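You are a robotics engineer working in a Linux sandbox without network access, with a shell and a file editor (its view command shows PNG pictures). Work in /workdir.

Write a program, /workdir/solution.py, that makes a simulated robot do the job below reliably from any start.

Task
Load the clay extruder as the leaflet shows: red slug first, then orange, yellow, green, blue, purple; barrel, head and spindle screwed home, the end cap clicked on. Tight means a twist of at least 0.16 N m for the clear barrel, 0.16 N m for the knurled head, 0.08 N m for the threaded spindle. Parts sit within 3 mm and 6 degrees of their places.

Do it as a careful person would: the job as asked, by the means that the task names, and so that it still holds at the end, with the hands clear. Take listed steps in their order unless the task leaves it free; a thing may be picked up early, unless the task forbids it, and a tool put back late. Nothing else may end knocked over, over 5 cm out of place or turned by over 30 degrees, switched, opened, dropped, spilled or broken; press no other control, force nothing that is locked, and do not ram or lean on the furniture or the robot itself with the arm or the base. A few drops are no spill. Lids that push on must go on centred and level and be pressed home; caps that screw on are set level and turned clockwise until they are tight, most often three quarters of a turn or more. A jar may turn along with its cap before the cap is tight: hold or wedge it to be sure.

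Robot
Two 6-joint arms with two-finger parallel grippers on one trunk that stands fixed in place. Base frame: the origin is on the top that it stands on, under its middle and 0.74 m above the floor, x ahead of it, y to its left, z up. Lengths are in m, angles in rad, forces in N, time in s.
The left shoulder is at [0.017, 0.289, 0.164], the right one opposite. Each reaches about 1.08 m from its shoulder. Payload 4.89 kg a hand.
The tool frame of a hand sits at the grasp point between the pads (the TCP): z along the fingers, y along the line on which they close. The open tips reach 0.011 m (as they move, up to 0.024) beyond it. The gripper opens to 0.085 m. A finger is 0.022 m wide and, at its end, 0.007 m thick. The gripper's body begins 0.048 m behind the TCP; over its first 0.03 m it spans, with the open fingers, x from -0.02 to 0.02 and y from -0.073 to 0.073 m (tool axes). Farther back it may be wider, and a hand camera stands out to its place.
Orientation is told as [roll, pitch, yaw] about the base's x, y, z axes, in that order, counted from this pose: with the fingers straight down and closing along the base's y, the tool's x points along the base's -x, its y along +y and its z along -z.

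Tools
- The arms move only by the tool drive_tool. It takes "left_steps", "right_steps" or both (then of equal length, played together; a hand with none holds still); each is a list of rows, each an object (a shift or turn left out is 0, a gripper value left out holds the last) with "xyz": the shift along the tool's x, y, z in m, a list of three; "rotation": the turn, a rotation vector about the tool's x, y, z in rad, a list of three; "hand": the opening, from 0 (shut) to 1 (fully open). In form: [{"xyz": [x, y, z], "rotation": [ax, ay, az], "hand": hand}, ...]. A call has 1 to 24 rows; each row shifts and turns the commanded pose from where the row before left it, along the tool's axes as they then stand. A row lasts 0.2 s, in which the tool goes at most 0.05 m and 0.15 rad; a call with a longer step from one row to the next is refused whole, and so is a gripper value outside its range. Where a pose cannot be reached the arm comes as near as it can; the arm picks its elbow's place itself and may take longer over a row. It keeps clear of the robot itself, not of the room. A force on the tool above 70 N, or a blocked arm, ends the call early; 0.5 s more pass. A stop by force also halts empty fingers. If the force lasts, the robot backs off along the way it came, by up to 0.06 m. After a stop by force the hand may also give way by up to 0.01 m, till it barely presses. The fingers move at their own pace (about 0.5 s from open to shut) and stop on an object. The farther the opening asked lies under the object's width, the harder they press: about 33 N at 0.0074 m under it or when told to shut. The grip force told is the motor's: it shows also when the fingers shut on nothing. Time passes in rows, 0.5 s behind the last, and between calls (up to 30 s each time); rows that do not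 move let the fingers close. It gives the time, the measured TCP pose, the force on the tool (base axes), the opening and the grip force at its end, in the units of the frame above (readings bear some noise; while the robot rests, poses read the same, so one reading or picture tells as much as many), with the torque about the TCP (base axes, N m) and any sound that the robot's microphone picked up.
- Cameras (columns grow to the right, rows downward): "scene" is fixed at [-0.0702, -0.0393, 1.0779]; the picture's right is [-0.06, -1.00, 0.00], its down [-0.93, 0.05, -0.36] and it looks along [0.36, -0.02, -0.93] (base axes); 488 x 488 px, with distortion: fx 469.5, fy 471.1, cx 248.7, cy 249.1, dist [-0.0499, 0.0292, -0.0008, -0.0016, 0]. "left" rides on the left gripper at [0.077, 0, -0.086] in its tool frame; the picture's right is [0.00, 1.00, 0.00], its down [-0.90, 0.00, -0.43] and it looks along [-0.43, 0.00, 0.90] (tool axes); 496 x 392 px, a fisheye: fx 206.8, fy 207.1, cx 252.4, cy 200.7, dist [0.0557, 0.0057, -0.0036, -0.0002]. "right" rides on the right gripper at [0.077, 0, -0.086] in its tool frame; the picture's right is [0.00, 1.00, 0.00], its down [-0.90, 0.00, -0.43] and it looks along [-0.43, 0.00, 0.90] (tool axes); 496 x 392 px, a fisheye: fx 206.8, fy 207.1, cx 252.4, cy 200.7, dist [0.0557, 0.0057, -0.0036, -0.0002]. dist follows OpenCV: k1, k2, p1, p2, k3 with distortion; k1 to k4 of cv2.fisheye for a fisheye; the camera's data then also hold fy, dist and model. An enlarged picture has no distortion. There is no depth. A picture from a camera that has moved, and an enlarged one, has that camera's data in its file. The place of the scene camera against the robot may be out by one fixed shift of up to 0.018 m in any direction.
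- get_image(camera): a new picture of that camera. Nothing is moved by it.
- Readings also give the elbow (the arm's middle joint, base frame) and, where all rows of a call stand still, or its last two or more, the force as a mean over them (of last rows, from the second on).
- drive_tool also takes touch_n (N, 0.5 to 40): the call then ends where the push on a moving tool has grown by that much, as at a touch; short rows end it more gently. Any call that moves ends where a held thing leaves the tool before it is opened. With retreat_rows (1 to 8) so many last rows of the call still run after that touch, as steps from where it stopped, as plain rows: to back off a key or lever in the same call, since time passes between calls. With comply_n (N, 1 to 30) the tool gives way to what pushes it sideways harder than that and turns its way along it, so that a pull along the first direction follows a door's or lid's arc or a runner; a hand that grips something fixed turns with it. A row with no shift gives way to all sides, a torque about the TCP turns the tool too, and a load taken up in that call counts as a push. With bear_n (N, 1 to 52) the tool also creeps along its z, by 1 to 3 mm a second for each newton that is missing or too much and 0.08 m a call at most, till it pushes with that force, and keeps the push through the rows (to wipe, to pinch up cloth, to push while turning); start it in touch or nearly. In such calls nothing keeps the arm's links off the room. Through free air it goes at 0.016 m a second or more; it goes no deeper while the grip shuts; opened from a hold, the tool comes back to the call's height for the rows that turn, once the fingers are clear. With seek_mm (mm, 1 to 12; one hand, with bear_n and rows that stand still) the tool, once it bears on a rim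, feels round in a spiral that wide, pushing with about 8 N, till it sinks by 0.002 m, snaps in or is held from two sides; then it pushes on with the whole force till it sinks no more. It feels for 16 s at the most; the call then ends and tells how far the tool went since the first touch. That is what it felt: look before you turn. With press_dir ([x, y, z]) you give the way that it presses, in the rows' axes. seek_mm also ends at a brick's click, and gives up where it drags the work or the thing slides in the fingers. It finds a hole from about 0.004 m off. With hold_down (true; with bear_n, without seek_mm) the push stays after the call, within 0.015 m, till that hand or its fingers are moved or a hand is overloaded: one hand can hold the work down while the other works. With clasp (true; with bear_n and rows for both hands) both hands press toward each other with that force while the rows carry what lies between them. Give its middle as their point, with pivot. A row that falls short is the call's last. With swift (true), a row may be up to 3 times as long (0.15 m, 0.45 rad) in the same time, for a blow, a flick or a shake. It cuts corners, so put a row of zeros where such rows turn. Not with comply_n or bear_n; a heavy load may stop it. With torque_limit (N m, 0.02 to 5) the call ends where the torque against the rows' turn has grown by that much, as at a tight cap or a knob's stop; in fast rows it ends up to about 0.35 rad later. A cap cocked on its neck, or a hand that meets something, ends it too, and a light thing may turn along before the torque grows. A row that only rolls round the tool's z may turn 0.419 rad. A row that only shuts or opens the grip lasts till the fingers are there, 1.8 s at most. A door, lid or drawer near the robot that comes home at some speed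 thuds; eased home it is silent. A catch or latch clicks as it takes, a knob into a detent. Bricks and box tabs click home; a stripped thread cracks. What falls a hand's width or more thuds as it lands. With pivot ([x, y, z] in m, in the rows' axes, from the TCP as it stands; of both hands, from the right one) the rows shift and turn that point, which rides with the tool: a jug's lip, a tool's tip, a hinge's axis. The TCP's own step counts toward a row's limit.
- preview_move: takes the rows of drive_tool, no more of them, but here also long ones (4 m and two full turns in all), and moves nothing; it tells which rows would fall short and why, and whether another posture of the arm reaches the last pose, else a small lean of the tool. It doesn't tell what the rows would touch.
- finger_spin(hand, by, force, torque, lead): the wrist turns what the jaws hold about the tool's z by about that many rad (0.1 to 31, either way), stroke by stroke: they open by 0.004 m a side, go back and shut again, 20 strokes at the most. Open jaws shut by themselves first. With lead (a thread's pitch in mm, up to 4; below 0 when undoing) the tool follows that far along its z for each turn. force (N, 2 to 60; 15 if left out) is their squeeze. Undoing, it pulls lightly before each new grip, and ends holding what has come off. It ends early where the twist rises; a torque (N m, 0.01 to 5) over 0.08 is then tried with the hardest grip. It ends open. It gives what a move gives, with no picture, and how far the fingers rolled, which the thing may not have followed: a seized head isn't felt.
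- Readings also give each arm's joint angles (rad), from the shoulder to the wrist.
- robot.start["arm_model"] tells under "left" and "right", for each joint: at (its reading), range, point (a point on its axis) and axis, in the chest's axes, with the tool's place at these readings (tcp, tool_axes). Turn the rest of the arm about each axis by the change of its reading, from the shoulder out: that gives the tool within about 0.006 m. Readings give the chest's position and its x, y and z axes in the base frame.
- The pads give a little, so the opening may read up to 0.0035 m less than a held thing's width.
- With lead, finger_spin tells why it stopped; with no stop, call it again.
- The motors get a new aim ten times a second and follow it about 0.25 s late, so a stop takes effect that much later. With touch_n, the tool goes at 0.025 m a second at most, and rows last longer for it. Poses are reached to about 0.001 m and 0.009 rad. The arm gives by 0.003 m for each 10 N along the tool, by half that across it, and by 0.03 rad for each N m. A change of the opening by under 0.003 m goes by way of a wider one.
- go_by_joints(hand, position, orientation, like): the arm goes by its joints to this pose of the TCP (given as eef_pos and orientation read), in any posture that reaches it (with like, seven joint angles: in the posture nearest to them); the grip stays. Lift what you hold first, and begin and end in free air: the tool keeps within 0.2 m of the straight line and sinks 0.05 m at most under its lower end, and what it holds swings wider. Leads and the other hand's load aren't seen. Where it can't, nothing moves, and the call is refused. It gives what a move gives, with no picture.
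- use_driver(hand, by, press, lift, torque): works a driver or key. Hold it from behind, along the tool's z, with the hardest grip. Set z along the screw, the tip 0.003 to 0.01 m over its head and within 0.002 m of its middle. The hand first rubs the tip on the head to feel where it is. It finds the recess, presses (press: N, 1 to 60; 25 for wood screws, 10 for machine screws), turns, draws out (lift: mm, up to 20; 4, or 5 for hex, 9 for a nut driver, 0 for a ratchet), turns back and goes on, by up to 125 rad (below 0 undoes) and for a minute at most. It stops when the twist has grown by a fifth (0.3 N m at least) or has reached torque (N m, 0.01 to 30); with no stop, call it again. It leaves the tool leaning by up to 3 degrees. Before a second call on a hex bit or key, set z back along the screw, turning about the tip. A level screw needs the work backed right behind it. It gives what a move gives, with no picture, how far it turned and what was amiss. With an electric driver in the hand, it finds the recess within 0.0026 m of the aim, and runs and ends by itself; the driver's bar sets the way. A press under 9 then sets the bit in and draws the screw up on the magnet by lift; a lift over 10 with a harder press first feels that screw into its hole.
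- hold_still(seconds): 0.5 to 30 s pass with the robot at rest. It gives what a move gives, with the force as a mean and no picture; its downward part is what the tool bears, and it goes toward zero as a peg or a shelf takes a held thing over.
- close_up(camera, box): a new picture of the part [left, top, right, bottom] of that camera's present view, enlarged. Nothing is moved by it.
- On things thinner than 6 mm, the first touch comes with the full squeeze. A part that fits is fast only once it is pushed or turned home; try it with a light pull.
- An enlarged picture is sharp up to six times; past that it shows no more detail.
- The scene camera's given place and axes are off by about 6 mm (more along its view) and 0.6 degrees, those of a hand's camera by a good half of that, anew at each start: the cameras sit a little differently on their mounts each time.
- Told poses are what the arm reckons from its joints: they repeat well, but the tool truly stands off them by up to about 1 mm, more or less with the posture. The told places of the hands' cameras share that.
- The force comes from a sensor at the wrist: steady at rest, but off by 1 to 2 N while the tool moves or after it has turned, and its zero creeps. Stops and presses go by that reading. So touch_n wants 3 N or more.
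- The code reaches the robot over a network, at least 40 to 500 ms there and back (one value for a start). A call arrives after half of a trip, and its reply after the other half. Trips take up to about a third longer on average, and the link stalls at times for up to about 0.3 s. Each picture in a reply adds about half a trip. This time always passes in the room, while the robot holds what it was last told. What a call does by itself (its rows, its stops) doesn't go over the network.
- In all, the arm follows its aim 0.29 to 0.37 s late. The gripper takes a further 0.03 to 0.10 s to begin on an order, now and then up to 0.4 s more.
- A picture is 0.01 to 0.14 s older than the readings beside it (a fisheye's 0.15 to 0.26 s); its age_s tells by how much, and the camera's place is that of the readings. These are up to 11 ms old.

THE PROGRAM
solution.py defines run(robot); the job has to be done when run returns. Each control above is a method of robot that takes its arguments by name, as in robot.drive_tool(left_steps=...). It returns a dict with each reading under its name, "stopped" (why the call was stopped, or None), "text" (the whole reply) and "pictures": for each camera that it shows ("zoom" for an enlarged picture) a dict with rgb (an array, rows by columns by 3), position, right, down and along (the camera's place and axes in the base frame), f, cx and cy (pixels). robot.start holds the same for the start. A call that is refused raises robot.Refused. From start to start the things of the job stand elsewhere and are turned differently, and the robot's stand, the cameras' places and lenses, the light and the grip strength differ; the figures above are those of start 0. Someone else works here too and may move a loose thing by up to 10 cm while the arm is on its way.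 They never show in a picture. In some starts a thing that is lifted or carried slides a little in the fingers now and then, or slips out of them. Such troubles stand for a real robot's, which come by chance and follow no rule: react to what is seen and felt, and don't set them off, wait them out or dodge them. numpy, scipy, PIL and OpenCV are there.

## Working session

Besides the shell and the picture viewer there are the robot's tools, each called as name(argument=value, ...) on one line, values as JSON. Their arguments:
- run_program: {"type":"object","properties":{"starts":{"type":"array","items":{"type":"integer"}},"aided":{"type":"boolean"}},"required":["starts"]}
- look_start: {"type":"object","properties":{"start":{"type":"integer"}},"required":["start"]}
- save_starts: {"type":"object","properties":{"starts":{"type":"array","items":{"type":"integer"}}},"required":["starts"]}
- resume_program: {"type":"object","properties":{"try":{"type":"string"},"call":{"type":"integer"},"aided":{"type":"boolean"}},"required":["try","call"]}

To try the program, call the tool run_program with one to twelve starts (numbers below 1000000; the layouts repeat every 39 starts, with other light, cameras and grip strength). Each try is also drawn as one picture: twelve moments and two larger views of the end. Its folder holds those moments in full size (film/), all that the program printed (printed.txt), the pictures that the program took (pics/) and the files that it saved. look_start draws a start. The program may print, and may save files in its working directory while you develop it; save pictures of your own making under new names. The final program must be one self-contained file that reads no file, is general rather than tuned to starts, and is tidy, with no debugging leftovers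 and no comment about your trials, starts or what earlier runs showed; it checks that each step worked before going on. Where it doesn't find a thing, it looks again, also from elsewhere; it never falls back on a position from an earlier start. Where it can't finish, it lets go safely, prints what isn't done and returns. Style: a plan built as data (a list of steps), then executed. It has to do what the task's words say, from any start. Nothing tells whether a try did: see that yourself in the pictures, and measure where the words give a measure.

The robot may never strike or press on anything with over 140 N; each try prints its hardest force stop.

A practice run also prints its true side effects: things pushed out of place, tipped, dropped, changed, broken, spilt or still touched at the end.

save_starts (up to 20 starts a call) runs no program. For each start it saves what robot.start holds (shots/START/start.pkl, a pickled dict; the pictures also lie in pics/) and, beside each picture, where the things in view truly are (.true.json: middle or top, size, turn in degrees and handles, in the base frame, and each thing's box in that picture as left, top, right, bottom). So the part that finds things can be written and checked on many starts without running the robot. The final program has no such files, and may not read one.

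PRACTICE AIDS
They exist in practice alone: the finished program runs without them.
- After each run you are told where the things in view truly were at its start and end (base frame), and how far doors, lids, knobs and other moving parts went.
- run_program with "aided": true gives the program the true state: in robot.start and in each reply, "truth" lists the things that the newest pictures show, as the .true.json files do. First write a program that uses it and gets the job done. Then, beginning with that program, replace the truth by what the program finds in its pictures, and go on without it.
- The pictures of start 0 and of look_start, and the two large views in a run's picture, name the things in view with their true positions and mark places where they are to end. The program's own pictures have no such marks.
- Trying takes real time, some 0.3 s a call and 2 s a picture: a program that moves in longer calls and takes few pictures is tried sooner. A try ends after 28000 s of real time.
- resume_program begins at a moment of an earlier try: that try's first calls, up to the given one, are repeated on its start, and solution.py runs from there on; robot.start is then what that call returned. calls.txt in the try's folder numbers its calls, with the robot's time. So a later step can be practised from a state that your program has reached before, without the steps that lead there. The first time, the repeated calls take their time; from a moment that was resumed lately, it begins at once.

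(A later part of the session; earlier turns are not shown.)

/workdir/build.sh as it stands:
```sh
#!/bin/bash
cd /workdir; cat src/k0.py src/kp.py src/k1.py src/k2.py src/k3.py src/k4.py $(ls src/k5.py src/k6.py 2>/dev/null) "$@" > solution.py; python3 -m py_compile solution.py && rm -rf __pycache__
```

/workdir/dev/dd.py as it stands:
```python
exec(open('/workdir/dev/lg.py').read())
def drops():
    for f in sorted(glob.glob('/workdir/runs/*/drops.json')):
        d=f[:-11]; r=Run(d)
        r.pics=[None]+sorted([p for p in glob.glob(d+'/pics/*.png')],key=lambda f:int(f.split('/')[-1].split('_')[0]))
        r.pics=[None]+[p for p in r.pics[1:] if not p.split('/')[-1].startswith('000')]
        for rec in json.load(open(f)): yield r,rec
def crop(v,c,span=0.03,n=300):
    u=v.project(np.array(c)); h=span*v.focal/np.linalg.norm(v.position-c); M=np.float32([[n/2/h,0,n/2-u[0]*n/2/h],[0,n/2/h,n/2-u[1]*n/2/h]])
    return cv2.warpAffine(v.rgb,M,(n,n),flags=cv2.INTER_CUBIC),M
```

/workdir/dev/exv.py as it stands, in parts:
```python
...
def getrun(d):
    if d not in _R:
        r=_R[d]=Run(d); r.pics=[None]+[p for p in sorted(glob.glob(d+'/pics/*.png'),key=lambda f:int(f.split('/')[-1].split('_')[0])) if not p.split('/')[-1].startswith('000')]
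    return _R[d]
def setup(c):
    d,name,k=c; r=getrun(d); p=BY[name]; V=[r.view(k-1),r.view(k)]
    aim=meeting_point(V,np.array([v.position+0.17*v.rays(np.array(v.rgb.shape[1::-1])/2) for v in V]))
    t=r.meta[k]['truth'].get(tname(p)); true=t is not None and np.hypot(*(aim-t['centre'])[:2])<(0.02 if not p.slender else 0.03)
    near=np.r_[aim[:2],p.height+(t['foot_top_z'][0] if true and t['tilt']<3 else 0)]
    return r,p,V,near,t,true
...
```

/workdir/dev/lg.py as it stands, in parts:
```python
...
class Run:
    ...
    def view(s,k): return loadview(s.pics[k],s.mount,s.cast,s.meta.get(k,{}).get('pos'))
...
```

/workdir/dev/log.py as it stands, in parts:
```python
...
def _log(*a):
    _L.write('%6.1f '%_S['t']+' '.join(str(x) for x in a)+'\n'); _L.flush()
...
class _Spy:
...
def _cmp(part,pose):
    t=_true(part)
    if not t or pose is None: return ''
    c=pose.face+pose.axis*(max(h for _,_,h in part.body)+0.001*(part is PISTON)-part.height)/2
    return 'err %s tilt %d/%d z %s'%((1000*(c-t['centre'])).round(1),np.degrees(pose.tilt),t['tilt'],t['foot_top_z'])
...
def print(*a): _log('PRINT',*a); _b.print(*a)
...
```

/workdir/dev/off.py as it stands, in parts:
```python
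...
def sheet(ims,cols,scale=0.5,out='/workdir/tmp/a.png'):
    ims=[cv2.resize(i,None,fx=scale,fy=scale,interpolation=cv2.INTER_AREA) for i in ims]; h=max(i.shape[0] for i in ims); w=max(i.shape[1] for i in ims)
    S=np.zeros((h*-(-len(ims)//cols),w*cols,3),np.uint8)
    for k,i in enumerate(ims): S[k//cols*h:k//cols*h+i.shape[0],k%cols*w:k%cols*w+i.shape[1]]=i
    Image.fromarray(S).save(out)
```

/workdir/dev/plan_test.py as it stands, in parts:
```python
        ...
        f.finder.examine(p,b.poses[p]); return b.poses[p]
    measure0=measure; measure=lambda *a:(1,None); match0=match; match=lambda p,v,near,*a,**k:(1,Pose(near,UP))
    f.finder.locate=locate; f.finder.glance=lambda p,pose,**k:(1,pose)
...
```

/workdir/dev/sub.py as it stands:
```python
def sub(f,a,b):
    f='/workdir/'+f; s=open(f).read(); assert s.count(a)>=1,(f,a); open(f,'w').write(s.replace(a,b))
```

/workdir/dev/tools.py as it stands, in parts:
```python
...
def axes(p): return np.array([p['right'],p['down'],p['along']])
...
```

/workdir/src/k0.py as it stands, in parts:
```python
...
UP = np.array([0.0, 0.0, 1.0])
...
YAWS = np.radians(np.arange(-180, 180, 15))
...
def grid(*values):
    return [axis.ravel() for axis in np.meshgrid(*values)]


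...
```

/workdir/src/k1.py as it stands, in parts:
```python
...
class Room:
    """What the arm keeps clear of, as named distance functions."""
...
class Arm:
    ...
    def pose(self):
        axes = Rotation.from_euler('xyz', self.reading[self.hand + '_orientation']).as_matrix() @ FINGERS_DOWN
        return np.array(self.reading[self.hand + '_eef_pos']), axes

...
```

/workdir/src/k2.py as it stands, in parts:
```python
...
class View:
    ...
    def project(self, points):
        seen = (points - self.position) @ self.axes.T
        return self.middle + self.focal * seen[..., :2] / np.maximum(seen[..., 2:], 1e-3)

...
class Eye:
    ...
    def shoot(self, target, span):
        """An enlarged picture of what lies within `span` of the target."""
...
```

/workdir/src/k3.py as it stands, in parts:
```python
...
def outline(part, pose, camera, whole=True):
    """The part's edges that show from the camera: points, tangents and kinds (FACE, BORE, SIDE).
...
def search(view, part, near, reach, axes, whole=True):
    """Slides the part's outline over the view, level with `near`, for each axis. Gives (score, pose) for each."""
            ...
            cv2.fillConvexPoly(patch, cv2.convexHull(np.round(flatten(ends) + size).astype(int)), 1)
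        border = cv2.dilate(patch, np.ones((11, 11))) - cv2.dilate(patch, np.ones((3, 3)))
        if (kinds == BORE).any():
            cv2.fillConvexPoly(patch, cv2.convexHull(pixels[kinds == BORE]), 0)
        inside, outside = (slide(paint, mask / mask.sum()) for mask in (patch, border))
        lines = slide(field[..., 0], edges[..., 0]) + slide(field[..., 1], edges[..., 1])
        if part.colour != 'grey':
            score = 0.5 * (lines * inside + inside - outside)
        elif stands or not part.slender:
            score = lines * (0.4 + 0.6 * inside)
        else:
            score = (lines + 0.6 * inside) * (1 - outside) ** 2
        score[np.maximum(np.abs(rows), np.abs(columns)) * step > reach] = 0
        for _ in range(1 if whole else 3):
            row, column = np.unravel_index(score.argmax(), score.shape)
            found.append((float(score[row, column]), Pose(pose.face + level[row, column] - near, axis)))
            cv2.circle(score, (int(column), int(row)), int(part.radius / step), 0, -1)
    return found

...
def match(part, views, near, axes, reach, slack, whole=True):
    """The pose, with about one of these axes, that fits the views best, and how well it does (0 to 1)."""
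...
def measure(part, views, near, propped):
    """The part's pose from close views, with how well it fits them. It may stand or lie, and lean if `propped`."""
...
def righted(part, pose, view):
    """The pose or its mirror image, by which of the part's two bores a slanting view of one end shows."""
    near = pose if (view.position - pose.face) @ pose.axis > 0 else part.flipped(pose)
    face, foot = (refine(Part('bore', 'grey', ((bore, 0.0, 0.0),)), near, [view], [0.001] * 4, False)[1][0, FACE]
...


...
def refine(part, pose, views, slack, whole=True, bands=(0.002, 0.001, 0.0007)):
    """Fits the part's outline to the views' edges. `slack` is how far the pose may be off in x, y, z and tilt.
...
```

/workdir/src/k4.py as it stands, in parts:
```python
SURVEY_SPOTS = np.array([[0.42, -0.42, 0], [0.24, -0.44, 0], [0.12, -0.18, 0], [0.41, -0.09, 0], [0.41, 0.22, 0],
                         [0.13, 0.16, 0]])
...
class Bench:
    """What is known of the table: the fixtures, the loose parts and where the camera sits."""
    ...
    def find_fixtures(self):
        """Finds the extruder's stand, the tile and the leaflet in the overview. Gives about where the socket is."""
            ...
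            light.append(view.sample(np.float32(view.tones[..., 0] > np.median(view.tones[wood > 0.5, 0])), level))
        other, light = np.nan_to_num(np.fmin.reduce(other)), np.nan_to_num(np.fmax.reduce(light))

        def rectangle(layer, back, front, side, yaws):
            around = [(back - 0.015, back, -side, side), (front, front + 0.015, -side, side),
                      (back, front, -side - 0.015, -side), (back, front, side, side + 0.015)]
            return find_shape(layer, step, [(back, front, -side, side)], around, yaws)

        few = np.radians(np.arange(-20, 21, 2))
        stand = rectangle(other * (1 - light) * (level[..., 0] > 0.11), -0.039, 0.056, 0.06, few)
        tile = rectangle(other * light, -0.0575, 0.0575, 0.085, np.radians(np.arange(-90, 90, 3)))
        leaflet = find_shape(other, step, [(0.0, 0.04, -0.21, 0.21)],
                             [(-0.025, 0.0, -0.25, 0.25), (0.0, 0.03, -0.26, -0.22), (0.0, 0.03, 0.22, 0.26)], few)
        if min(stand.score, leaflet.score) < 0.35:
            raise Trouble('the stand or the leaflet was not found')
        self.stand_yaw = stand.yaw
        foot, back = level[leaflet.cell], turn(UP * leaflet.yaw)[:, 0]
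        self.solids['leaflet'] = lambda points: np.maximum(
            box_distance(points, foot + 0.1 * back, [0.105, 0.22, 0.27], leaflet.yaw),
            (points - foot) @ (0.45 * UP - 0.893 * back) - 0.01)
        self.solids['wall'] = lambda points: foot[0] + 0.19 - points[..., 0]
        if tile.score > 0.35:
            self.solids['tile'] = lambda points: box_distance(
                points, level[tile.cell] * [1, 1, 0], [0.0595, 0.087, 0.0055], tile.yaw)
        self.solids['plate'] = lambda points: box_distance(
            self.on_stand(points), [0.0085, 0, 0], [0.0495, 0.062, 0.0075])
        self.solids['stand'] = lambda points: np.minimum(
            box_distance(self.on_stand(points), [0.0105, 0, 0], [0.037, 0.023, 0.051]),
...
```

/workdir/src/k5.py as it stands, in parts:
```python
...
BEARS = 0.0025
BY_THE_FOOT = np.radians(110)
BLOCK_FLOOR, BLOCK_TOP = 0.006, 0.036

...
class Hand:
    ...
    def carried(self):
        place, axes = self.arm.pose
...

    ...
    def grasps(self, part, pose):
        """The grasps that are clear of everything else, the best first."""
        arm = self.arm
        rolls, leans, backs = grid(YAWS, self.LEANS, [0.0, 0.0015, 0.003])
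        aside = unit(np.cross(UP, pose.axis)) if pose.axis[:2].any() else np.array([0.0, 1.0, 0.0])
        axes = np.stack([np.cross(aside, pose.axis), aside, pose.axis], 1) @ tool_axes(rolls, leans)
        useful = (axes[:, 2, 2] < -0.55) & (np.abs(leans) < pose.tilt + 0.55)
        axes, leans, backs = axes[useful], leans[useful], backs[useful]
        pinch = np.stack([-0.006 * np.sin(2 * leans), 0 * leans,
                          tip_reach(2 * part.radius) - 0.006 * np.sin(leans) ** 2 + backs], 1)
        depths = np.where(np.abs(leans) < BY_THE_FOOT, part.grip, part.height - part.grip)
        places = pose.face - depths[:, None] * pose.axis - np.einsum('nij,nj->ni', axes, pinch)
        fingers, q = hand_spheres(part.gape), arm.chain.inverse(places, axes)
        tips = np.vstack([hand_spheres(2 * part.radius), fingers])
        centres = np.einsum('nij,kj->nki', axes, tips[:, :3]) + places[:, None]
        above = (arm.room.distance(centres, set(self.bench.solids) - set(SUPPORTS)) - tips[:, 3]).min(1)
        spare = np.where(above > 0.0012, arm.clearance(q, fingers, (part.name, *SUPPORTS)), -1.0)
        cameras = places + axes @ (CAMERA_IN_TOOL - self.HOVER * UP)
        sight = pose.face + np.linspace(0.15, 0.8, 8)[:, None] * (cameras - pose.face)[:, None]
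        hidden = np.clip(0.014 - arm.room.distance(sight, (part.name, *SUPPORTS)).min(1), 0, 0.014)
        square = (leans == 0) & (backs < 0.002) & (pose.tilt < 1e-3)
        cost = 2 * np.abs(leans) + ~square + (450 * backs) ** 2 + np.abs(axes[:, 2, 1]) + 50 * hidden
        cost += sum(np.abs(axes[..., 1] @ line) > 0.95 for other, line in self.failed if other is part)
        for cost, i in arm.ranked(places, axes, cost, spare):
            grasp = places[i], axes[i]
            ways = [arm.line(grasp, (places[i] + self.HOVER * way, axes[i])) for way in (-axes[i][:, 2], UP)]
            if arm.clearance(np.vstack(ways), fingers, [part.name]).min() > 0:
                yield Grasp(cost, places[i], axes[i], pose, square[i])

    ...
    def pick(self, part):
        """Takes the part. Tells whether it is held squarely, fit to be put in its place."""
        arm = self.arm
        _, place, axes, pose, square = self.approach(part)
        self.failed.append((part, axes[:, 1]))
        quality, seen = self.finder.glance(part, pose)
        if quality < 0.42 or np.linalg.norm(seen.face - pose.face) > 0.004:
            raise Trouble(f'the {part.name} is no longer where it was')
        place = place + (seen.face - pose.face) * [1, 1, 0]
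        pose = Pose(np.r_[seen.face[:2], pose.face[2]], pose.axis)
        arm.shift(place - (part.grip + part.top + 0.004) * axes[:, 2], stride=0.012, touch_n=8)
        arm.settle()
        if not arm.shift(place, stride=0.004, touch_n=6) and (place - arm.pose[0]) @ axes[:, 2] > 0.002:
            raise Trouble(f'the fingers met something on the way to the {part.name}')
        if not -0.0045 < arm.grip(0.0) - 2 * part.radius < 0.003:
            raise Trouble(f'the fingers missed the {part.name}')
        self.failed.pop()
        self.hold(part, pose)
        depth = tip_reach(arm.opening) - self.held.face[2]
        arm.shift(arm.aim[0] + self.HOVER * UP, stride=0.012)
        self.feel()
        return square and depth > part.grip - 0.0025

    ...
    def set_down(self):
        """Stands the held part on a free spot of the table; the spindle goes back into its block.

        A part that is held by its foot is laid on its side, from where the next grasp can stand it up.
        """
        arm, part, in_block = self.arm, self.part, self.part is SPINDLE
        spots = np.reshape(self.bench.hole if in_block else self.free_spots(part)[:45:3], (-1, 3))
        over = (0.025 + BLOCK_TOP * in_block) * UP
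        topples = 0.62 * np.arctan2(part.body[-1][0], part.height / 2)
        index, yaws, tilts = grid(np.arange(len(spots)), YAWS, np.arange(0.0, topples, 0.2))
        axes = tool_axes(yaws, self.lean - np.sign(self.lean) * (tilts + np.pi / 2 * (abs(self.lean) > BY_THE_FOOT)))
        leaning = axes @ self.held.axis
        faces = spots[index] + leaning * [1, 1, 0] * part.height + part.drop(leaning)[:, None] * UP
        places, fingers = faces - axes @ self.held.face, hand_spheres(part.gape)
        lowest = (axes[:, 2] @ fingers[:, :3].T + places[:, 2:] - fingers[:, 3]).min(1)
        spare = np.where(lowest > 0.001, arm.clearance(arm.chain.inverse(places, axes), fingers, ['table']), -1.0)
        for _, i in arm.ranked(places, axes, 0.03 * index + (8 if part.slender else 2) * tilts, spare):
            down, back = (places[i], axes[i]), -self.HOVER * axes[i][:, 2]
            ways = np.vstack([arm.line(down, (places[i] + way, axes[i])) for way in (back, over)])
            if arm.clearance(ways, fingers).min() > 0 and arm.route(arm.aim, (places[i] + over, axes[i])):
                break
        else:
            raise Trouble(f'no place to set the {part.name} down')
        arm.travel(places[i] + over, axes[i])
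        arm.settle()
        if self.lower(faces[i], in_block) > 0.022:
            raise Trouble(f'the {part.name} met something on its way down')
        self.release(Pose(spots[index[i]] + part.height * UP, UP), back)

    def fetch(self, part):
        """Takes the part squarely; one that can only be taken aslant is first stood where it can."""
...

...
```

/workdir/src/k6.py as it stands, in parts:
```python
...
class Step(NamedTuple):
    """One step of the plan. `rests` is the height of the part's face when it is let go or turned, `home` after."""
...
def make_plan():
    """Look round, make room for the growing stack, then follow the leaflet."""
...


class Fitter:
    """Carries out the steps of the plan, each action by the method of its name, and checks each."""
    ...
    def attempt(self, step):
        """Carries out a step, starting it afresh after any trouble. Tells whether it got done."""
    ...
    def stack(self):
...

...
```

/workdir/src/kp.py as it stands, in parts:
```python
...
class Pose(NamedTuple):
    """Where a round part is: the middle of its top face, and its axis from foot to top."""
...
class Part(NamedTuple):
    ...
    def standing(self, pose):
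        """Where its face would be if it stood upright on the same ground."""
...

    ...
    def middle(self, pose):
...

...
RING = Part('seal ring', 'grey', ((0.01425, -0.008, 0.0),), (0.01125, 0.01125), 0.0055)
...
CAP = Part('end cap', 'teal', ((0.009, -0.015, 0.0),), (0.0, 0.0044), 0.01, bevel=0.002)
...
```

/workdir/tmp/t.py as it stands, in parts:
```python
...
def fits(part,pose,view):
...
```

```bash
cd /workdir && cat dev/lg.py && cat > tmp/v1.py <<'E'
import sys; sys.argv=['x']
exec(open('/workdir/dev/exv.py').read())
tiles=[]
for s,k in ((65,100),(65,102),(83,69),(83,67),(64,92),(64,94),(85,31),(65,28)):
    r=getrun(f'/workdir/runs/039_start{s}'); tiles.append(cv2.resize(r.view(k).rgb,(400,400),interpolation=cv2.INTER_AREA))
cv2.imwrite('/workdir/tmp/fp.png',np.vstack([np.hstack(tiles[i:i+4]) for i in range(0,len(tiles),4)])[...,::-1])
E
python3 tmp/v1.py
```

```text
exec(open('/workdir/dev/off.py').read())
import re,sys
BY={p.name:p for p in PARTS}
def nums(s): return np.array(s.replace(',',' ').split(),float)
class Run:
    def __init__(s,d):
        s.d=d; s.L=open(d+'/log.txt').read().split('\n'); s.pics=[None,None]+sorted(glob.glob(d+'/pics/*zoom.png'),key=lambda f:int(f.split('/')[-1].split('_')[0]))
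        l=[l for l in s.L if 'prepared' in l][0]; g=re.findall(r'\[([^\]]*)\]',l); s.socket=nums(g[0]); s.mount=nums(g[1])
        s.meta={m['k']:m for m in map(json.loads,open(d+'/meta.txt'))} if glob.glob(d+'/meta.txt') else {}
        V=[loadview(f) for f in s.pics[2:8]]
        s.cast=np.float32([0,*(np.median(np.concatenate([v.tones[::4,::4,1:].reshape(-1,2) for v in V]),0)-COLOURS['wood'])])
    def view(s,k): return loadview(s.pics[k],s.mount,s.cast,s.meta.get(k,{}).get('pos'))
    def tool(s,k):
        p=loadpic(s.pics[k]); A=np.array([p[w] for w in ('right','down','along')]); a=0.4443
        T=np.array([[0,1,0],[-np.cos(a),0,-np.sin(a)],[-np.sin(a),0,np.cos(a)]]); R=A.T@T
        return np.array(p['position'])-R@CAMERA_IN_TOOL,R
```

View /workdir/tmp/fp.png

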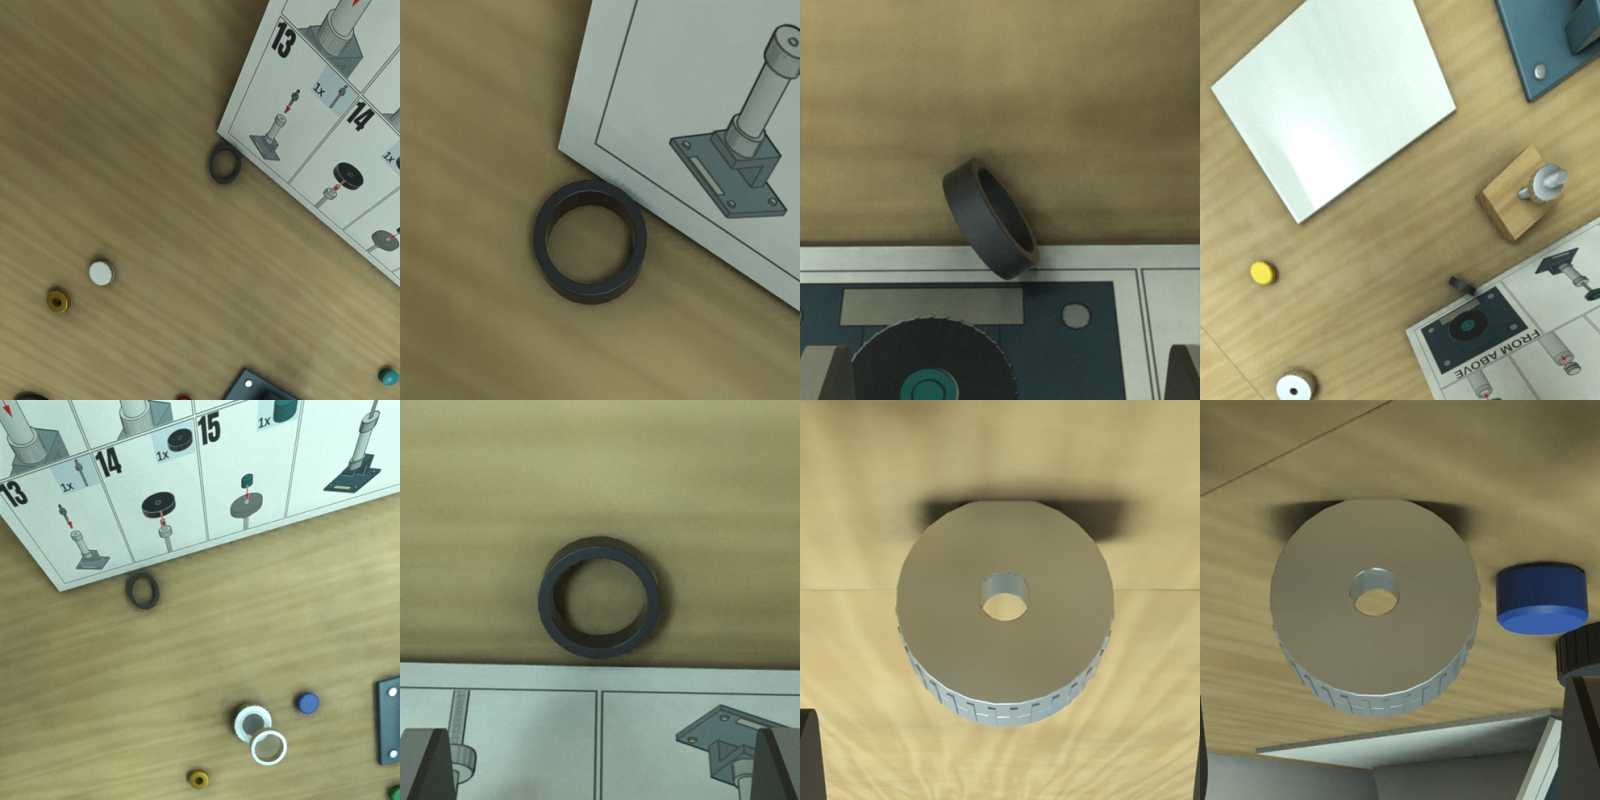

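```bash
cd /workdir && python3 - <<'E'
exec(open('dev/sub.py').read())
sub('src/k3.py','''        elif stands or not part.slender:
            score = lines * (0.4 + 0.6 * inside)
''','''        elif stands or not part.slender:
            score = lines * (0.4 + 0.6 * np.maximum(inside, 0.65 * (part.metal and not stands)))
''')
sub('src/k5.py','''        depths = np.where(np.abs(leans) < BY_THE_FOOT, part.grip, part.height - part.grip)
''','''        depths = np.interp(np.abs(leans), np.radians([45, 90, 135]),
                           [part.grip, min(part.grip, part.height - 0.012), part.height - part.grip])
''')
sub('src/k5.py','''BY_THE_FOOT = np.radians(110)
''','')
sub('src/k5.py','''(tilts + np.pi / 2 * (abs(self.lean) > BY_THE_FOOT))''','''(tilts + np.pi / 2 * (abs(self.lean) > 2))''')
sub('src/k5.py','''        """The grasps that are clear of everything else, the best first."""
        arm = self.arm
        rolls, leans, backs = grid(YAWS, self.LEANS, [0.0, 0.0015, 0.003])
''','''        """The grasps that are clear of everything else, the best first. Those with the pads' edges come last."""
        yield from self.clear_grasps(part, pose, *grid(YAWS, self.LEANS, [0.0, 0.0015, 0.003], [0.0]))
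        yield from self.clear_grasps(part, pose, *grid(np.r_[YAWS, YAWS + 0.13], self.LEANS, [0.0], [-0.007, 0.007]))

    def clear_grasps(self, part, pose, rolls, leans, backs, sides):
        """Tries the tool rolled and leant like this on the part, and drawn back or moved sideways by so much."""
        arm = self.arm
''')
sub('src/k5.py','''        axes, leans, backs = axes[useful], leans[useful], backs[useful]
        pinch = np.stack([-0.006 * np.sin(2 * leans), 0 * leans,
''','''        axes, leans, backs, sides = axes[useful], leans[useful], backs[useful], sides[useful]
        pinch = np.stack([np.clip(sides - 0.006 * np.sin(2 * leans), -0.008, 0.008), 0 * leans,
''')
sub('src/k5.py','''        square = (leans == 0) & (backs < 0.002) & (pose.tilt < 1e-3)
        cost = 2 * np.abs(leans) + ~square + (450 * backs) ** 2 + np.abs(axes[:, 2, 1]) + 50 * hidden
''','''        square = (leans == 0) & (backs < 0.002) & (sides == 0) & (pose.tilt < 1e-3)
        cost = 2 * np.abs(leans) + ~square + (450 * backs) ** 2 + (sides != 0) + np.abs(axes[:, 2, 1]) + 50 * hidden
''')
sub('src/k4.py','''            (points - foot) @ (0.45 * UP - 0.893 * back) - 0.01)''','''            (points - foot) @ (0.45 * UP - 0.893 * back) - np.clip(0.15 * points[..., 2], 0.002, 0.01))''')
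sub('dev/plan_test.py','measure=lambda *a:(1,None)','measure=lambda p,v,near,*a:(1,Pose(near,UP)); righted=lambda p,pose,v:pose')
sub('dev/exv.py','''            m=re.search(r'examine (.*?) pic (\\d+) q ([\\d.]+)',l)
            if m: yield d,m[1],int(m[2])''','''            m=re.search(r'examine (.*?) pic (\\d+) q ([\\d.]+)',l); t=re.search(r'tilt (\\d+)/',l)
            if m: yield d,m[1],int(m[2])-(d>'/workdir/runs/039' and m[1] in ('head','end cap') and float(m[3])>=0.47 and bool(t) and 26<int(t[1])<154)''')
E
./build.sh dev/log.py; cat dev/off.py | head -30; python3 dev/exv.py head die | cut -c1-900
cat > tmp/lf.py <<'E'
import sys; sys.argv=['x']
exec(open('/workdir/dev/exv.py').read())
for d in sorted(glob.glob('/workdir/runs/03[29]_*')):
    r=getrun(d); L=None
    for m in r.meta.values(): L=L or m['truth'].get('extruder leaflet')
    b=Bench(types.SimpleNamespace(room=Room()),None); b.socket=r.socket
    b.overview=[(r.view(k),s) for k,s in zip(range(2,8),SURVEY_SPOTS)]
    b.find_fixtures(); yaw=np.radians(L['turn']+90 if 'turn' in L else 0)
    xs=np.arange(0.3,0.7,0.0005); out=[]
    for dy in (-0.19,0,0.19):
        y=L['centre'][1]+dy; P=np.stack([xs,0*xs+y,0*xs+0.002],1); x=xs[np.argmax(b.solids['leaflet'](P)<0)]
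        out.append(round(1000*(np.array([x,y])-L['centre'][:2])@[np.cos(yaw),np.sin(yaw)],1))
    print(d[-11:],out,{k:v for k,v in L.items() if k in('size','turn','yaw')} )
E
python3 tmp/lf.py 2>&1 | tail -20
```

```text
for _f in ('k0','kp','k1','k2','k3','k4','k5','k6'): exec(open(f'/workdir/src/{_f}.py').read())
exec(open('/workdir/dev/mock.py').read())
from PIL import Image
import time, warnings; warnings.simplefilter('ignore')
def loadpic(f):
    d=json.load(open(f[:-4]+'.json')); d['rgb']=np.array(Image.open(f).convert('RGB')); return d
def loadview(f,mount=np.zeros(6),cast=np.zeros(3,np.float32),pos=None):
    p=loadpic(f); v=View(p,(np.array(p['position'])+0.0014*UP if pos is None else np.array(pos),camera_axes(p)),mount,cast); v.rgb=p['rgb']; return v
TN={'die':'brass die','barrel':'clear barrel','piston':'white piston','head':'knurled head','spindle':'threaded spindle','end cap':'teal end cap'}
def tname(p): return TN.get(p.name,p.name.replace(' slug',' clay slug'))
def draw(v,part,pose,im=None,col=(255,0,0)):
    im=v.rgb.copy() if im is None else im
    for u in v.project(outline(part,pose,v.position)[0]): cv2.circle(im,(int(round(u[0])),int(round(u[1]))),1,col,-1)
    return im
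def sheet(ims,cols,scale=0.5,out='/workdir/tmp/a.png'):
    ims=[cv2.resize(i,None,fx=scale,fy=scale,interpolation=cv2.INTER_AREA) for i in ims]; h=max(i.shape[0] for i in ims); w=max(i.shape[1] for i in ims)
    S=np.zeros((h*-(-len(ims)//cols),w*cols,3),np.uint8)
    for k,i in enumerate(ims): S[k//cols*h:k//cols*h+i.shape[0],k%cols*w:k%cols*w+i.shape[1]]=i
    Image.fromarray(S).save(out)
die      up n 36 q [0.78 0.8  0.85 0.85] med 0.88 xy 1.4 z -1.8..1.6 tilt 2 | false n 1 [0.01] t 0.2
     other: [65:38 0/180 q0.86 e2.9] [83:34 1/180 q0.83 e1.4]
head     up n 38 q [0.8  0.83 0.84 0.84] med 0.87 xy 1.4 z -0.4..2.4 tilt 1 | false n 12 [0.52 0.45 0.37 0.36] t 1.2
     other: [40:41 0/180 q0.63 e2.9] [65:24 1/180 q0.80 e1.8] [83:24 0/180 q0.74 e3.0] [85:24 0/180 q0.73 e3.9] [64:35 0/180 q0.70 e4.1] [64:38 90/90 q0.63 e1.5] [65:26 89/90 q0.64 e1.7] [65:30 92/90 q0.54 e2.7] [83:26 0/180 q0.73 e2.7] [83:29 90/90 q0.63 e1.1] [85:26 0/180 q0.76 e3.1] [85:29 90/90 q0.62 e1.0] [85:33 89/90 q0.68 e0.8] [85:37 89/90 q0.66 e0.7]
Traceback (most recent call last):
  File "/workdir/tmp/lf.py", line 6, in <module>
    b=Bench(types.SimpleNamespace(room=Room()),None); b.socket=r.socket
            ^^^^^
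NameError: name 'types' is not defined. Did you mean: 'type'? Or did you forget to import 'types'?
```

```bash
cd /workdir && sed -i '1s/.*/import sys,types; sys.argv=["x"]/' tmp/lf.py && python3 tmp/lf.py 2>&1 | tail -20; cat > tmp/gl.py <<'E'
import sys; sys.argv=['x']
exec(open('/workdir/dev/exv.py').read())
ims=[]
for s,ke,kg in ((85,29,31),(85,37,39),(65,26,28),(65,30,67),(83,29,31),(64,38,40)):
    r,p,V,near,t,true=setup((f'/workdir/runs/039_start{s}','head',ke)); q,pose=measure(p,V,near,False); pose=righted(p,pose,r.view(ke+1)); v=r.view(kg)
    sc=[search(w,p,p.standing(pose),0.002,[pose.axis])[0][0] for w in V]; fits=refine(p,pose,V,[0.003,0.003,0.004,0.15])[1]
    g,seen=match(p,[v],p.standing(pose),[pose.axis],0.008,[0.002,0.002,0.0002,0.002])
    print(s,ke,'q%.2f'%q,np.round(sc,2),fits.round(2).tolist(),'glance %.2f'%g,round(search(v,p,p.standing(pose),0.008,[pose.axis])[0][0],2),refine(p,seen,[v],[0.002,0.002,0.0002,0.002])[1].round(2),(1000*(seen.face-pose.face)).round(1))
    for w,ps in ((V[0],pose),(V[1],pose),(v,seen)):
        im,M=crop(w,p.middle(pose),0.03,300); im=im.copy()
        for u in w.project(outline(p,ps,w.position)[0]): cv2.circle(im,tuple((M@np.r_[u,1]).astype(int)),1,(255,0,0),-1)
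        ims.append(im)
sheet(ims,6,0.85)
E
python3 tmp/gl.py
```

```text
032_start40 [np.float64(-105.5), np.float64(-99.0), np.float64(-92.5)] {'size': [0.42, 0.193, 0.265], 'yaw': -91.0}
032_start53 [np.float64(-99.0), np.float64(-99.0), np.float64(-99.0)] {'size': [0.42, 0.193, 0.265], 'yaw': -90.0}
032_start63 [np.float64(-97.0), np.float64(-97.0), np.float64(-97.0)] {'size': [0.42, 0.193, 0.265], 'yaw': -90.0}
032_start64 [np.float64(-106.0), np.float64(-99.0), np.float64(-92.5)] {'size': [0.42, 0.193, 0.265], 'yaw': -92.0}
032_start65 [np.float64(-107.0), np.float64(-100.0), np.float64(-93.5)] {'size': [0.42, 0.193, 0.265], 'yaw': -93.0}
032_start78 [np.float64(-106.5), np.float64(-100.0), np.float64(-93.5)] {'size': [0.42, 0.193, 0.265], 'yaw': -92.0}
032_start80 [np.float64(-91.5), np.float64(-98.0), np.float64(-105.0)] {'size': [0.42, 0.193, 0.265], 'yaw': -88.0}
032_start81 [np.float64(-79.0), np.float64(-99.0), np.float64(-119.0)] {'size': [0.42, 0.193, 0.265], 'yaw': -85.0}
032_start82 [np.float64(-106.0), np.float64(-99.0), np.float64(-92.5)] {'size': [0.42, 0.193, 0.265], 'yaw': -92.0}
032_start83 [np.float64(-99.0), np.float64(-99.0), np.float64(-99.0)] {'size': [0.42, 0.193, 0.265], 'yaw': -90.0}
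032_start85 [np.float64(-91.5), np.float64(-98.0), np.float64(-105.0)] {'size': [0.42, 0.193, 0.265], 'yaw': -87.0}
032_start86 [np.float64(-98.0), np.float64(-98.0), np.float64(-98.0)] {'size': [0.42, 0.193, 0.265], 'yaw': -89.0}
039_start64 [np.float64(-106.0), np.float64(-99.0), np.float64(-92.5)] {'size': [0.42, 0.193, 0.265], 'yaw': -92.0}
039_start65 [np.float64(-107.0), np.float64(-100.0), np.float64(-93.5)] {'size': [0.42, 0.193, 0.265], 'yaw': -93.0}
039_start83 [np.float64(-99.0), np.float64(-99.0), np.float64(-99.0)] {'size': [0.42, 0.193, 0.265], 'yaw': -90.0}
039_start85 [np.float64(-93.5), np.float64(-100.0), np.float64(-107.0)] {'size': [0.42, 0.193, 0.265], 'yaw': -87.0}
85 29 q0.62 [0.6  0.54] [[nan, nan, 0.67], [nan, nan, 0.67]] glance 0.52 0.4 [[0.82 0.68 0.6 ]] [0.1 2.8 0.1]
85 37 q0.66 [0.62 0.58] [[nan, nan, 0.61], [0.77, 0.9, 0.69]] glance 0.52 0.4 [[0.83 0.66 0.6 ]] [0.2 2.4 0.1]
65 26 q0.64 [0.64 0.64] [[nan, nan, 0.63], [nan, nan, 0.58]] glance 0.39 0.3 [[0.77 0.69 0.04]] [ 1.  -0.7  0.2]
65 30 q0.54 [0.62 0.49] [[nan, nan, 0.55], [nan, nan, 0.47]] glance 0.44 0.39 [[ nan  nan 0.51]] [ 0.4  0.2 -0. ]
83 29 q0.63 [0.61 0.57] [[nan, nan, 0.63], [nan, nan, 0.71]] glance 0.62 0.53 [[ nan  nan 0.73]] [-0.8 -0.2 -0. ]
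64 38 q0.63 [0.63 0.57] [[nan, nan, 0.62], [nan, nan, 0.69]] glance 0.71 0.65 [[0.83 0.85 0.63]] [0.2 1.5 0.1]
```

View /workdir/tmp/a.png

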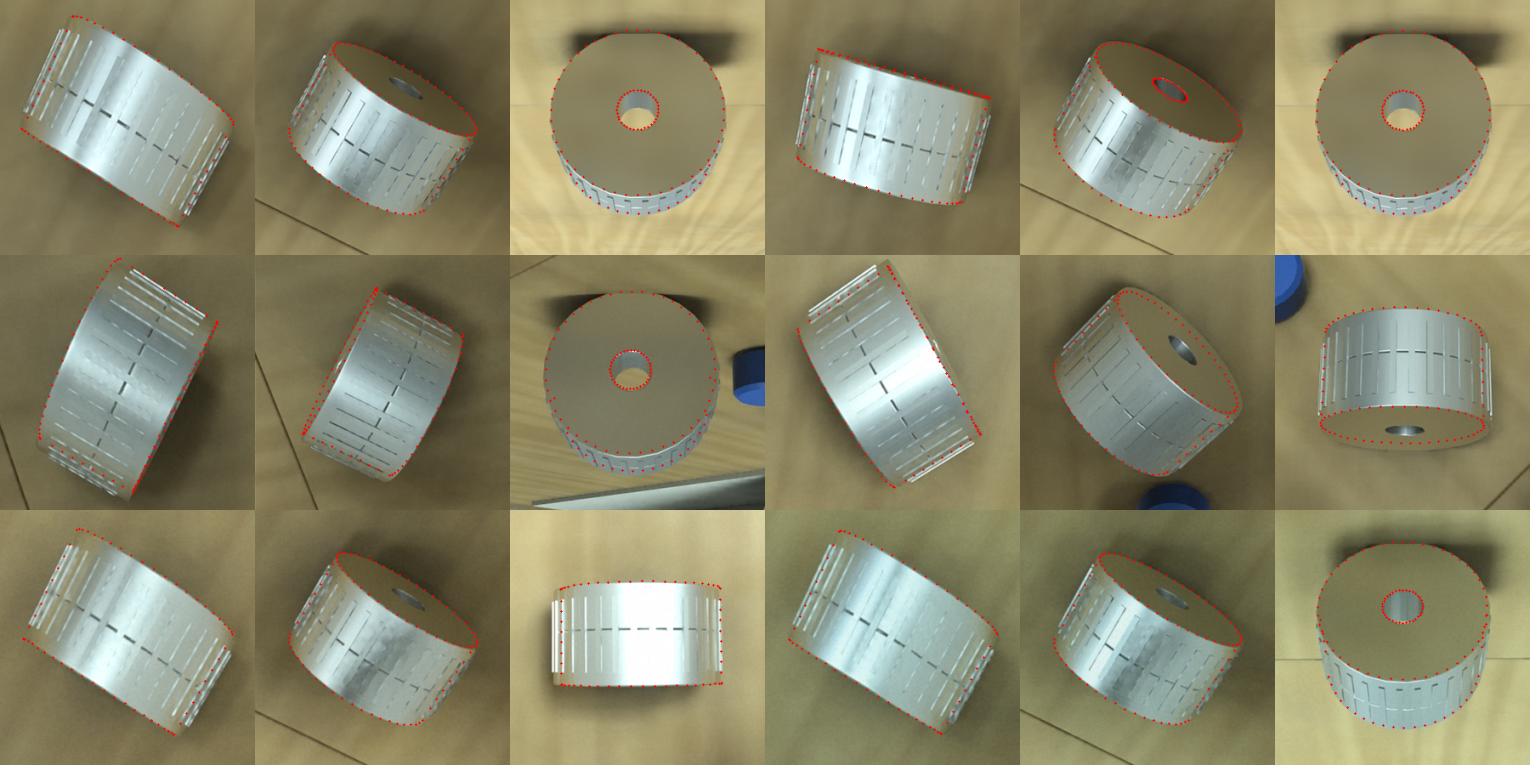

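```bash
cd /workdir && python3 - <<'E'
exec(open('dev/sub.py').read())
sub('src/k5.py','if quality < 0.42 or','if quality < 0.35 or')
sub('src/k4.py','few = np.radians(np.arange(-20, 21, 2))','few = np.radians(np.arange(-20, 21))')
E
cat > dev/again.py <<'E'

def _refetch(self,step):
    self.hand.fetch(step.part)
    self.eye.shoot(self.hand.carried.face,0.04); _log('  inhand',step.part.name,'pic',_S['pic'],_cmp(step.part,self.hand.carried))
    self.hand.set_down()
Fitter.refetch=_refetch
ATTEMPTS=3
def run(robot):
    global _AIDED
    _AIDED=True
    f=Fitter(_Spy(robot))
    for step in make_plan()[:4]: f.attempt(step)
    for part in _AGAIN: f.attempt(Step('refetch',part))
_AGAIN=[RING,CAP]
E
./build.sh dev/log.py dev/again.py; for s in 64 65 83 85; do tail -1 runs/039_start$s/calls.txt | cut -c1-60; done; python3 dev/plan_test.py 2>&1 | cut -c1-250 | tail -30
```

```text
522 860.0 s drive_tool
468 775.4 s drive_tool
425 721.8 s drive_tool
551 906.8 s drive_tool
11 [ 0.309 -0.101] sim 432 cpu 23 ['red slug(lean -29 -> 0.20 -0.04, tool 29)', 'head(lean -10 -> 0.12 0.10, tool 10)', '|']
8 [ 0.26  -0.052] sim 443 cpu 19 ['blue slug(lean 20 -> 0.34 -0.40, tool 20)', 'end cap(lean 0 -> 0.36 0.14, tool 0)', '|', 'barrel(lean -45 -> 0.28 0.16, tool 45)']
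1 [ 0.262 -0.051] sim 469 cpu 24 ['red slug(lean 45 -> 0.32 -0.32, tool 45)', 'orange slug(lean 20 -> 0.32 -0.46, tool 19)', 'green slug(lean -29 -> 0.46 -0.34, tool 30)', 'end cap(lean 0 -> 0.10 0.18, tool 0)', '|']
12 [ 0.26  -0.048] sim 462 cpu 26 ['blue slug(lean 0 -> 0.34 0.14, tool 0)', 'purple slug(lean 0 -> 0.16 -0.10, tool 0)', 'hand wheel(lean -19 -> 0.14 0.22, tool 19)', 'end cap(lean 0 -> 0.32 0.20, tool 0)', '|']
15 [ 0.26 -0.05] sim 441 cpu 25 ['red slug(lean -29 -> 0.16 0.00, tool 29)', 'green slug(lean 29 -> 0.14 -0.08, tool 29)', 'end cap(lean 0 -> 0.42 0.10, tool 0)', '|']
19 [ 0.312 -0.1  ] sim 409 cpu 22 ['blue slug(lean 0 -> 0.44 0.08, tool 0)', 'end cap(lean 0 -> 0.16 0.00, tool 0)', '|']
21 [ 0.259 -0.05 ] sim 490 cpu 25 ['red slug(lean -9 -> 0.16 -0.02, tool 9)', 'orange slug(lean 20 -> 0.10 0.18, tool 20)', 'blue slug(lean 10 -> 0.40 -0.30, tool 9)', 'piston(lean 20 -> 0.16 0.22, tool 20)', 'end cap(lean 30 -> 0.22 0.24, tool 30)',
22 [ 0.311 -0.201] sim 486 cpu 21 ['orange slug(lean 0 -> 0.22 -0.16, tool 0)', 'green slug(lean 20 -> 0.42 -0.46, tool 19)', 'end cap(lean 0 -> 0.18 0.04, tool 0)', '|', 'die(lean -29 -> 0.10 -0.16, tool 29)', 'seal ring(lean 10 -> 0.18 -0.08, tool 
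3 [ 0.311 -0.099] sim 449 cpu 23 ['yellow slug(lean 0 -> 0.20 -0.18, tool 0)', 'green slug(lean -20 -> 0.14 -0.16, tool 20)', 'end cap(lean 0 -> 0.44 0.06, tool 0)', '|']
7 [ 0.261 -0.051] sim 465 cpu 23 ['orange slug(lean -9 -> 0.16 -0.04, tool 10)', 'yellow slug(lean 29 -> 0.32 -0.38, tool 29)', 'green slug(lean 20 -> 0.12 -0.16, tool 20)', 'purple slug(lean 0 -> 0.18 -0.12, tool 0)', '|']
```

resume_program(try="039_start64", call=522, aided=true)

```text
start 64: the program ran to its end; ended at 1277 s after 230 calls; force stops 0; side effects: none; picture: runs/040_start64/film.png
truly, at the start (base frame, m): brass die middle [0.309, 0.218, 0.006], turned 120.0 degrees; seal ring middle [0.223, -0.087, 0.004], turned -85.0 degrees; red clay slug middle [0.354, -0.299, 0.006], turned 148.0 degrees; orange clay slug middle [0.184, -0.379, 0.006], turned 45.0 degrees; yellow clay slug middle [0.159, -0.082, 0.006], turned -121.0 degrees; green clay slug middle [0.227, -0.011, 0.006], turned -151.0 degrees; blue clay slug middle [0.363, 0.083, 0.006], turned -156.0 degrees; purple clay slug middle [0.298, -0.198, 0.012], turned -169.0 degrees; white piston middle [0.45, -0.084, 0.008], turned 177.0 degrees; hand wheel middle [0.424, -0.278, 0.006], turned 73.0 degrees; clear barrel middle [0.359, 0.145, 0.056], turned 51.0 degrees; knurled head middle [0.084, 0.188, 0.011], turned -25.0 degrees; threaded spindle middle [0.427, -0.165, 0.058], turned -116.0 degrees; teal end cap middle [0.224, 0.083, 0.008], turned 47.0 degrees; extruder leaflet middle [0.614, 0.081, 0.133], turned -92.0 degrees; drilled pine block middle [0.427, -0.165, 0.018], turned -116.0 degrees
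truly, at the end (base frame, m): brass die middle [0.309, 0.218, 0.006], turned 120.0 degrees; seal ring middle [0.46, 0.2, 0.004], turned -48.0 degrees; red clay slug middle [0.354, -0.299, 0.006], turned 148.0 degrees; orange clay slug middle [0.184, -0.379, 0.006], turned 45.0 degrees; yellow clay slug middle [0.159, -0.082, 0.006], turned -121.0 degrees; green clay slug middle [0.227, -0.011, 0.006], turned -151.0 degrees; blue clay slug middle [0.363, 0.083, 0.006], turned -156.0 degrees; purple clay slug middle [0.298, -0.198, 0.012], turned -169.0 degrees; white piston middle [0.459, 0.1, 0.008], turned -85.0 degrees; hand wheel middle [0.46, -0.341, 0.006], turned 161.0 degrees; clear barrel middle [0.359, 0.145, 0.056], turned 51.0 degrees; knurled head middle [0.419, -0.44, 0.011], turned -97.0 degrees; threaded spindle middle [0.427, -0.165, 0.058], turned -116.0 degrees; teal end cap middle [0.332, -0.416, 0.009], turned 49.0 degrees; white glazed tile middle [0.28, -0.25, 0.003], turned -90.0 degrees; drilled pine block middle [0.427, -0.165, 0.018], turned -116.0 degrees
refetch the end cap: no place to set the end cap down
refetch the end cap: no place to set the end cap down
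refetch the end cap: no place to set the end cap down
```

```bash
cd /workdir && sed -n '/DONE find the spindle/,$p' runs/040_start64/log.txt | cut -c1-200
```

```text
1004.8 DONE find the spindle call 83 cpu 44
1014.0   examine seal ring pic 28 q 0.79 [0.504  0.219  0.0109] err [0.  0.  2.9] tilt 0/0 z [0.0, 0.008]
1023.6   glance seal ring pic 29 q 0.83 moved [-0.6 -0.5 -0.1] before err [-0.  0.  0.] tilt 0/0 z [0.0, 0.008] | after err [ 0.8 -0.2  0.1] til
1031.4   picked seal ring call 100 square False held [-0.0069  0.      0.0172] lean 0.004 op 0.0276 F [-0.9, -0.2, -0.4]
1039.9    call 104 drive_tool [0.4568 0.1946 0.0253] F [-0.9, -0.6, 1.2] op 0.0276 stopped in row 16 : TOUCH; 
1039.9   lowered call 104 face-rests 0.1 xy [0.2 0.4]
1043.1   set down call 106 [0.4564 0.1941 0.0754]
1049.0   examine seal ring pic 31 q 0.82 [0.46   0.1998 0.0102] err [-0.  -0.2  2.2] tilt 0/0 z [0.0, 0.008]
1052.3   glance seal ring pic 32 q 0.85 moved [-0.6  0.2 -0.1] before err [-0.  -0.2  0. ] tilt 0/0 z [0.0, 0.008] | after err [0.1 0.4 0.1] tilt 0
1059.0   picked seal ring call 120 square True held [-0.0004 -0.      0.0181] lean 0.007 op 0.0276 F [-0.8, 0.2, 0.0]
1060.0   inhand seal ring pic 33 err [ 0.3  0.5 -0.3] tilt 0/0 z [0.05, 0.058]
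1066.4    call 125 drive_tool [0.4598 0.1999 0.0259] F [0.6, -0.1, 1.9] op 0.0276 stopped in row 16 : TOUCH; 
1066.4   lowered call 125 face-rests -0.2 xy [-0.1  0.1]
1069.2   set down call 127 [0.4604 0.1999 0.0756]
1069.2 DONE refetch the seal ring call 127 cpu 47
1087.5   examine end cap pic 36 q 0.70 [ 0.3348 -0.4117  0.0096] err [ 1.4 -0.6 -0.1] tilt 84/90 z [-0.003, 0.021]
1092.3   glance end cap pic 37 q 0.82 moved [-0.5 -0.1 -0. ] before err [ 1.4 -0.6 -0.1] tilt 84/90 z [-0.003, 0.021] | after err [ 1.7 -1.1 -0.1] til
1100.9   picked end cap call 148 square False held [ 0.0031 -0.      0.018 ] lean 1.569 op 0.0176 F [-0.3, -0.1, -0.4]
1100.9 PRINT refetch the end cap: no place to set the end cap down
1136.2    call 159 drive_tool [ 0.3405 -0.4166  0.0261] F [-0.1, -0.7, 1.4] op 0.0176 stopped in row 6 : TOUCH; 
1137.3    call 160 drive_tool [ 0.3405 -0.4166  0.0261] F [0.8, -0.2, 0.6] op 0.0176 stopped in row 3 : TOUCH; 
1137.3   lowered call 160 face-rests 8.4 xy [ 1.8 -2.6]
1156.5   examine end cap pic 40 q 0.72 [ 0.3366 -0.4134  0.0097] err [ 1.3 -1.3  0.2] tilt 85/90 z [-0.003, 0.021]
1160.5   glance end cap pic 41 q 0.75 moved [-0.3 -0.2  0. ] before err [ 1.3 -1.3  0.2] tilt 85/90 z [-0.003, 0.021] | after err [ 1.2 -1.   0.1] til
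1168.2   picked end cap call 181 square False held [-0.0027 -0.      0.0184] lean -1.569 op 0.0176 F [0.5, 0.1, -0.6]
1168.2 PRINT refetch the end cap: no place to set the end cap down
1203.2    call 192 drive_tool [ 0.3363 -0.4133  0.0273] F [-0.6, 0.2, 0.1] op 0.0176 stopped in row 6 : TOUCH; 
1204.3    call 193 drive_tool [ 0.3363 -0.4133  0.0272] F [0.0, -0.1, 1.0] op 0.0176 stopped in row 3 : TOUCH; 
1204.3   lowered call 193 face-rests 9.0 xy [-3.   1.5]
1223.6   examine end cap pic 44 q 0.65 [ 0.3332 -0.4103  0.0082] err [ 0.8 -1.2 -1.7] tilt 83/90 z [-0.003, 0.021]
1228.1   glance end cap pic 45 q 0.83 moved [-1.3 -0.2 -0.1] before err [ 0.8 -1.2 -1.7] tilt 83/90 z [-0.003, 0.021] | after err [ 1.7 -2.3 -1.7] til
1237.9   picked end cap call 216 square False held [0.0039 0.     0.0179] lean 1.566 op 0.0176 F [-0.6, -0.5, 0.2]
1237.9 PRINT refetch the end cap: no place to set the end cap down
1273.1    call 227 drive_tool [ 0.3361 -0.4136  0.0255] F [-1.1, -0.8, 1.1] op 0.0176 stopped in row 6 : TOUCH; 
1274.2    call 228 drive_tool [ 0.3361 -0.4136  0.0255] F [0.5, 0.2, 0.8] op 0.0176 stopped in row 3 : TOUCH; 
1274.2   lowered call 228 face-rests 8.1 xy [-1.9  0.3]
1277.1 FAILED refetch the end cap call 230 cpu 64
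```

```bash
cd /workdir && python3 - <<'E'
exec(open('dev/sub.py').read())
sub('src/k5.py','''np.arange(0.0, topples, 0.2))''','''np.linspace(0, topples, int(topples / 0.15) + 1))''')
sub('src/k5.py','''        cost = 2 * np.abs(leans) + ~square + (450 * backs) ** 2 + (sides != 0) + np.abs(axes[:, 2, 1]) + 50 * hidden
''','''        camera_low = (leans < -1) & (leans > -2)
        cost = 2 * np.abs(leans) + ~square + (450 * backs) ** 2 + (sides != 0) + np.abs(axes[:, 2, 1])
        cost += 3 * camera_low + 50 * hidden
''')
sub('dev/again.py','_AGAIN=[RING,CAP]','_AGAIN=[CAP]')
E
./build.sh dev/log.py dev/again.py; awk 'length>120' src/*.py
```

```text
                if quality > 0.4 and np.hypot(*off[:2]) < 0.003 and off[2] < (0.008 if step.action == 'load' else 0.003):
```

resume_program(try="039_start64", call=522, aided=true)

```text
start 64: the program ran to its end; ended at 1062 s after 126 calls; force stops 0; side effects: none; picture: runs/041_start64/film.png
truly, at the start (base frame, m): brass die middle [0.309, 0.218, 0.006], turned 120.0 degrees; seal ring middle [0.223, -0.087, 0.004], turned -85.0 degrees; red clay slug middle [0.354, -0.299, 0.006], turned 148.0 degrees; orange clay slug middle [0.184, -0.379, 0.006], turned 45.0 degrees; yellow clay slug middle [0.159, -0.082, 0.006], turned -121.0 degrees; green clay slug middle [0.227, -0.011, 0.006], turned -151.0 degrees; blue clay slug middle [0.363, 0.083, 0.006], turned -156.0 degrees; purple clay slug middle [0.298, -0.198, 0.012], turned -169.0 degrees; white piston middle [0.45, -0.084, 0.008], turned 177.0 degrees; hand wheel middle [0.424, -0.278, 0.006], turned 73.0 degrees; clear barrel middle [0.359, 0.145, 0.056], turned 51.0 degrees; knurled head middle [0.084, 0.188, 0.011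], turned -25.0 degrees; threaded spindle middle [0.427, -0.165, 0.058], turned -116.0 degrees; teal end cap middle [0.224, 0.083, 0.008], turned 47.0 degrees; extruder leaflet middle [0.614, 0.081, 0.133], turned -92.0 degrees; drilled pine block middle [0.427, -0.165, 0.018], turned -116.0 degrees
truly, at the end (base frame, m): red clay slug middle [0.354, -0.299, 0.006], turned 148.0 degrees; orange clay slug middle [0.184, -0.379, 0.006], turned 45.0 degrees; purple clay slug middle [0.298, -0.198, 0.012], turned -169.0 degrees; hand wheel middle [0.46, -0.341, 0.006], turned 161.0 degrees; knurled head middle [0.419, -0.44, 0.011], turned -97.0 degrees; teal end cap middle [0.34, -0.42, 0.008], turned -41.0 degrees; white glazed tile middle [0.28, -0.25, 0.003], turned -90.0 degrees; drilled pine block middle [0.427, -0.165, 0.018], turned -116.0 degrees
```

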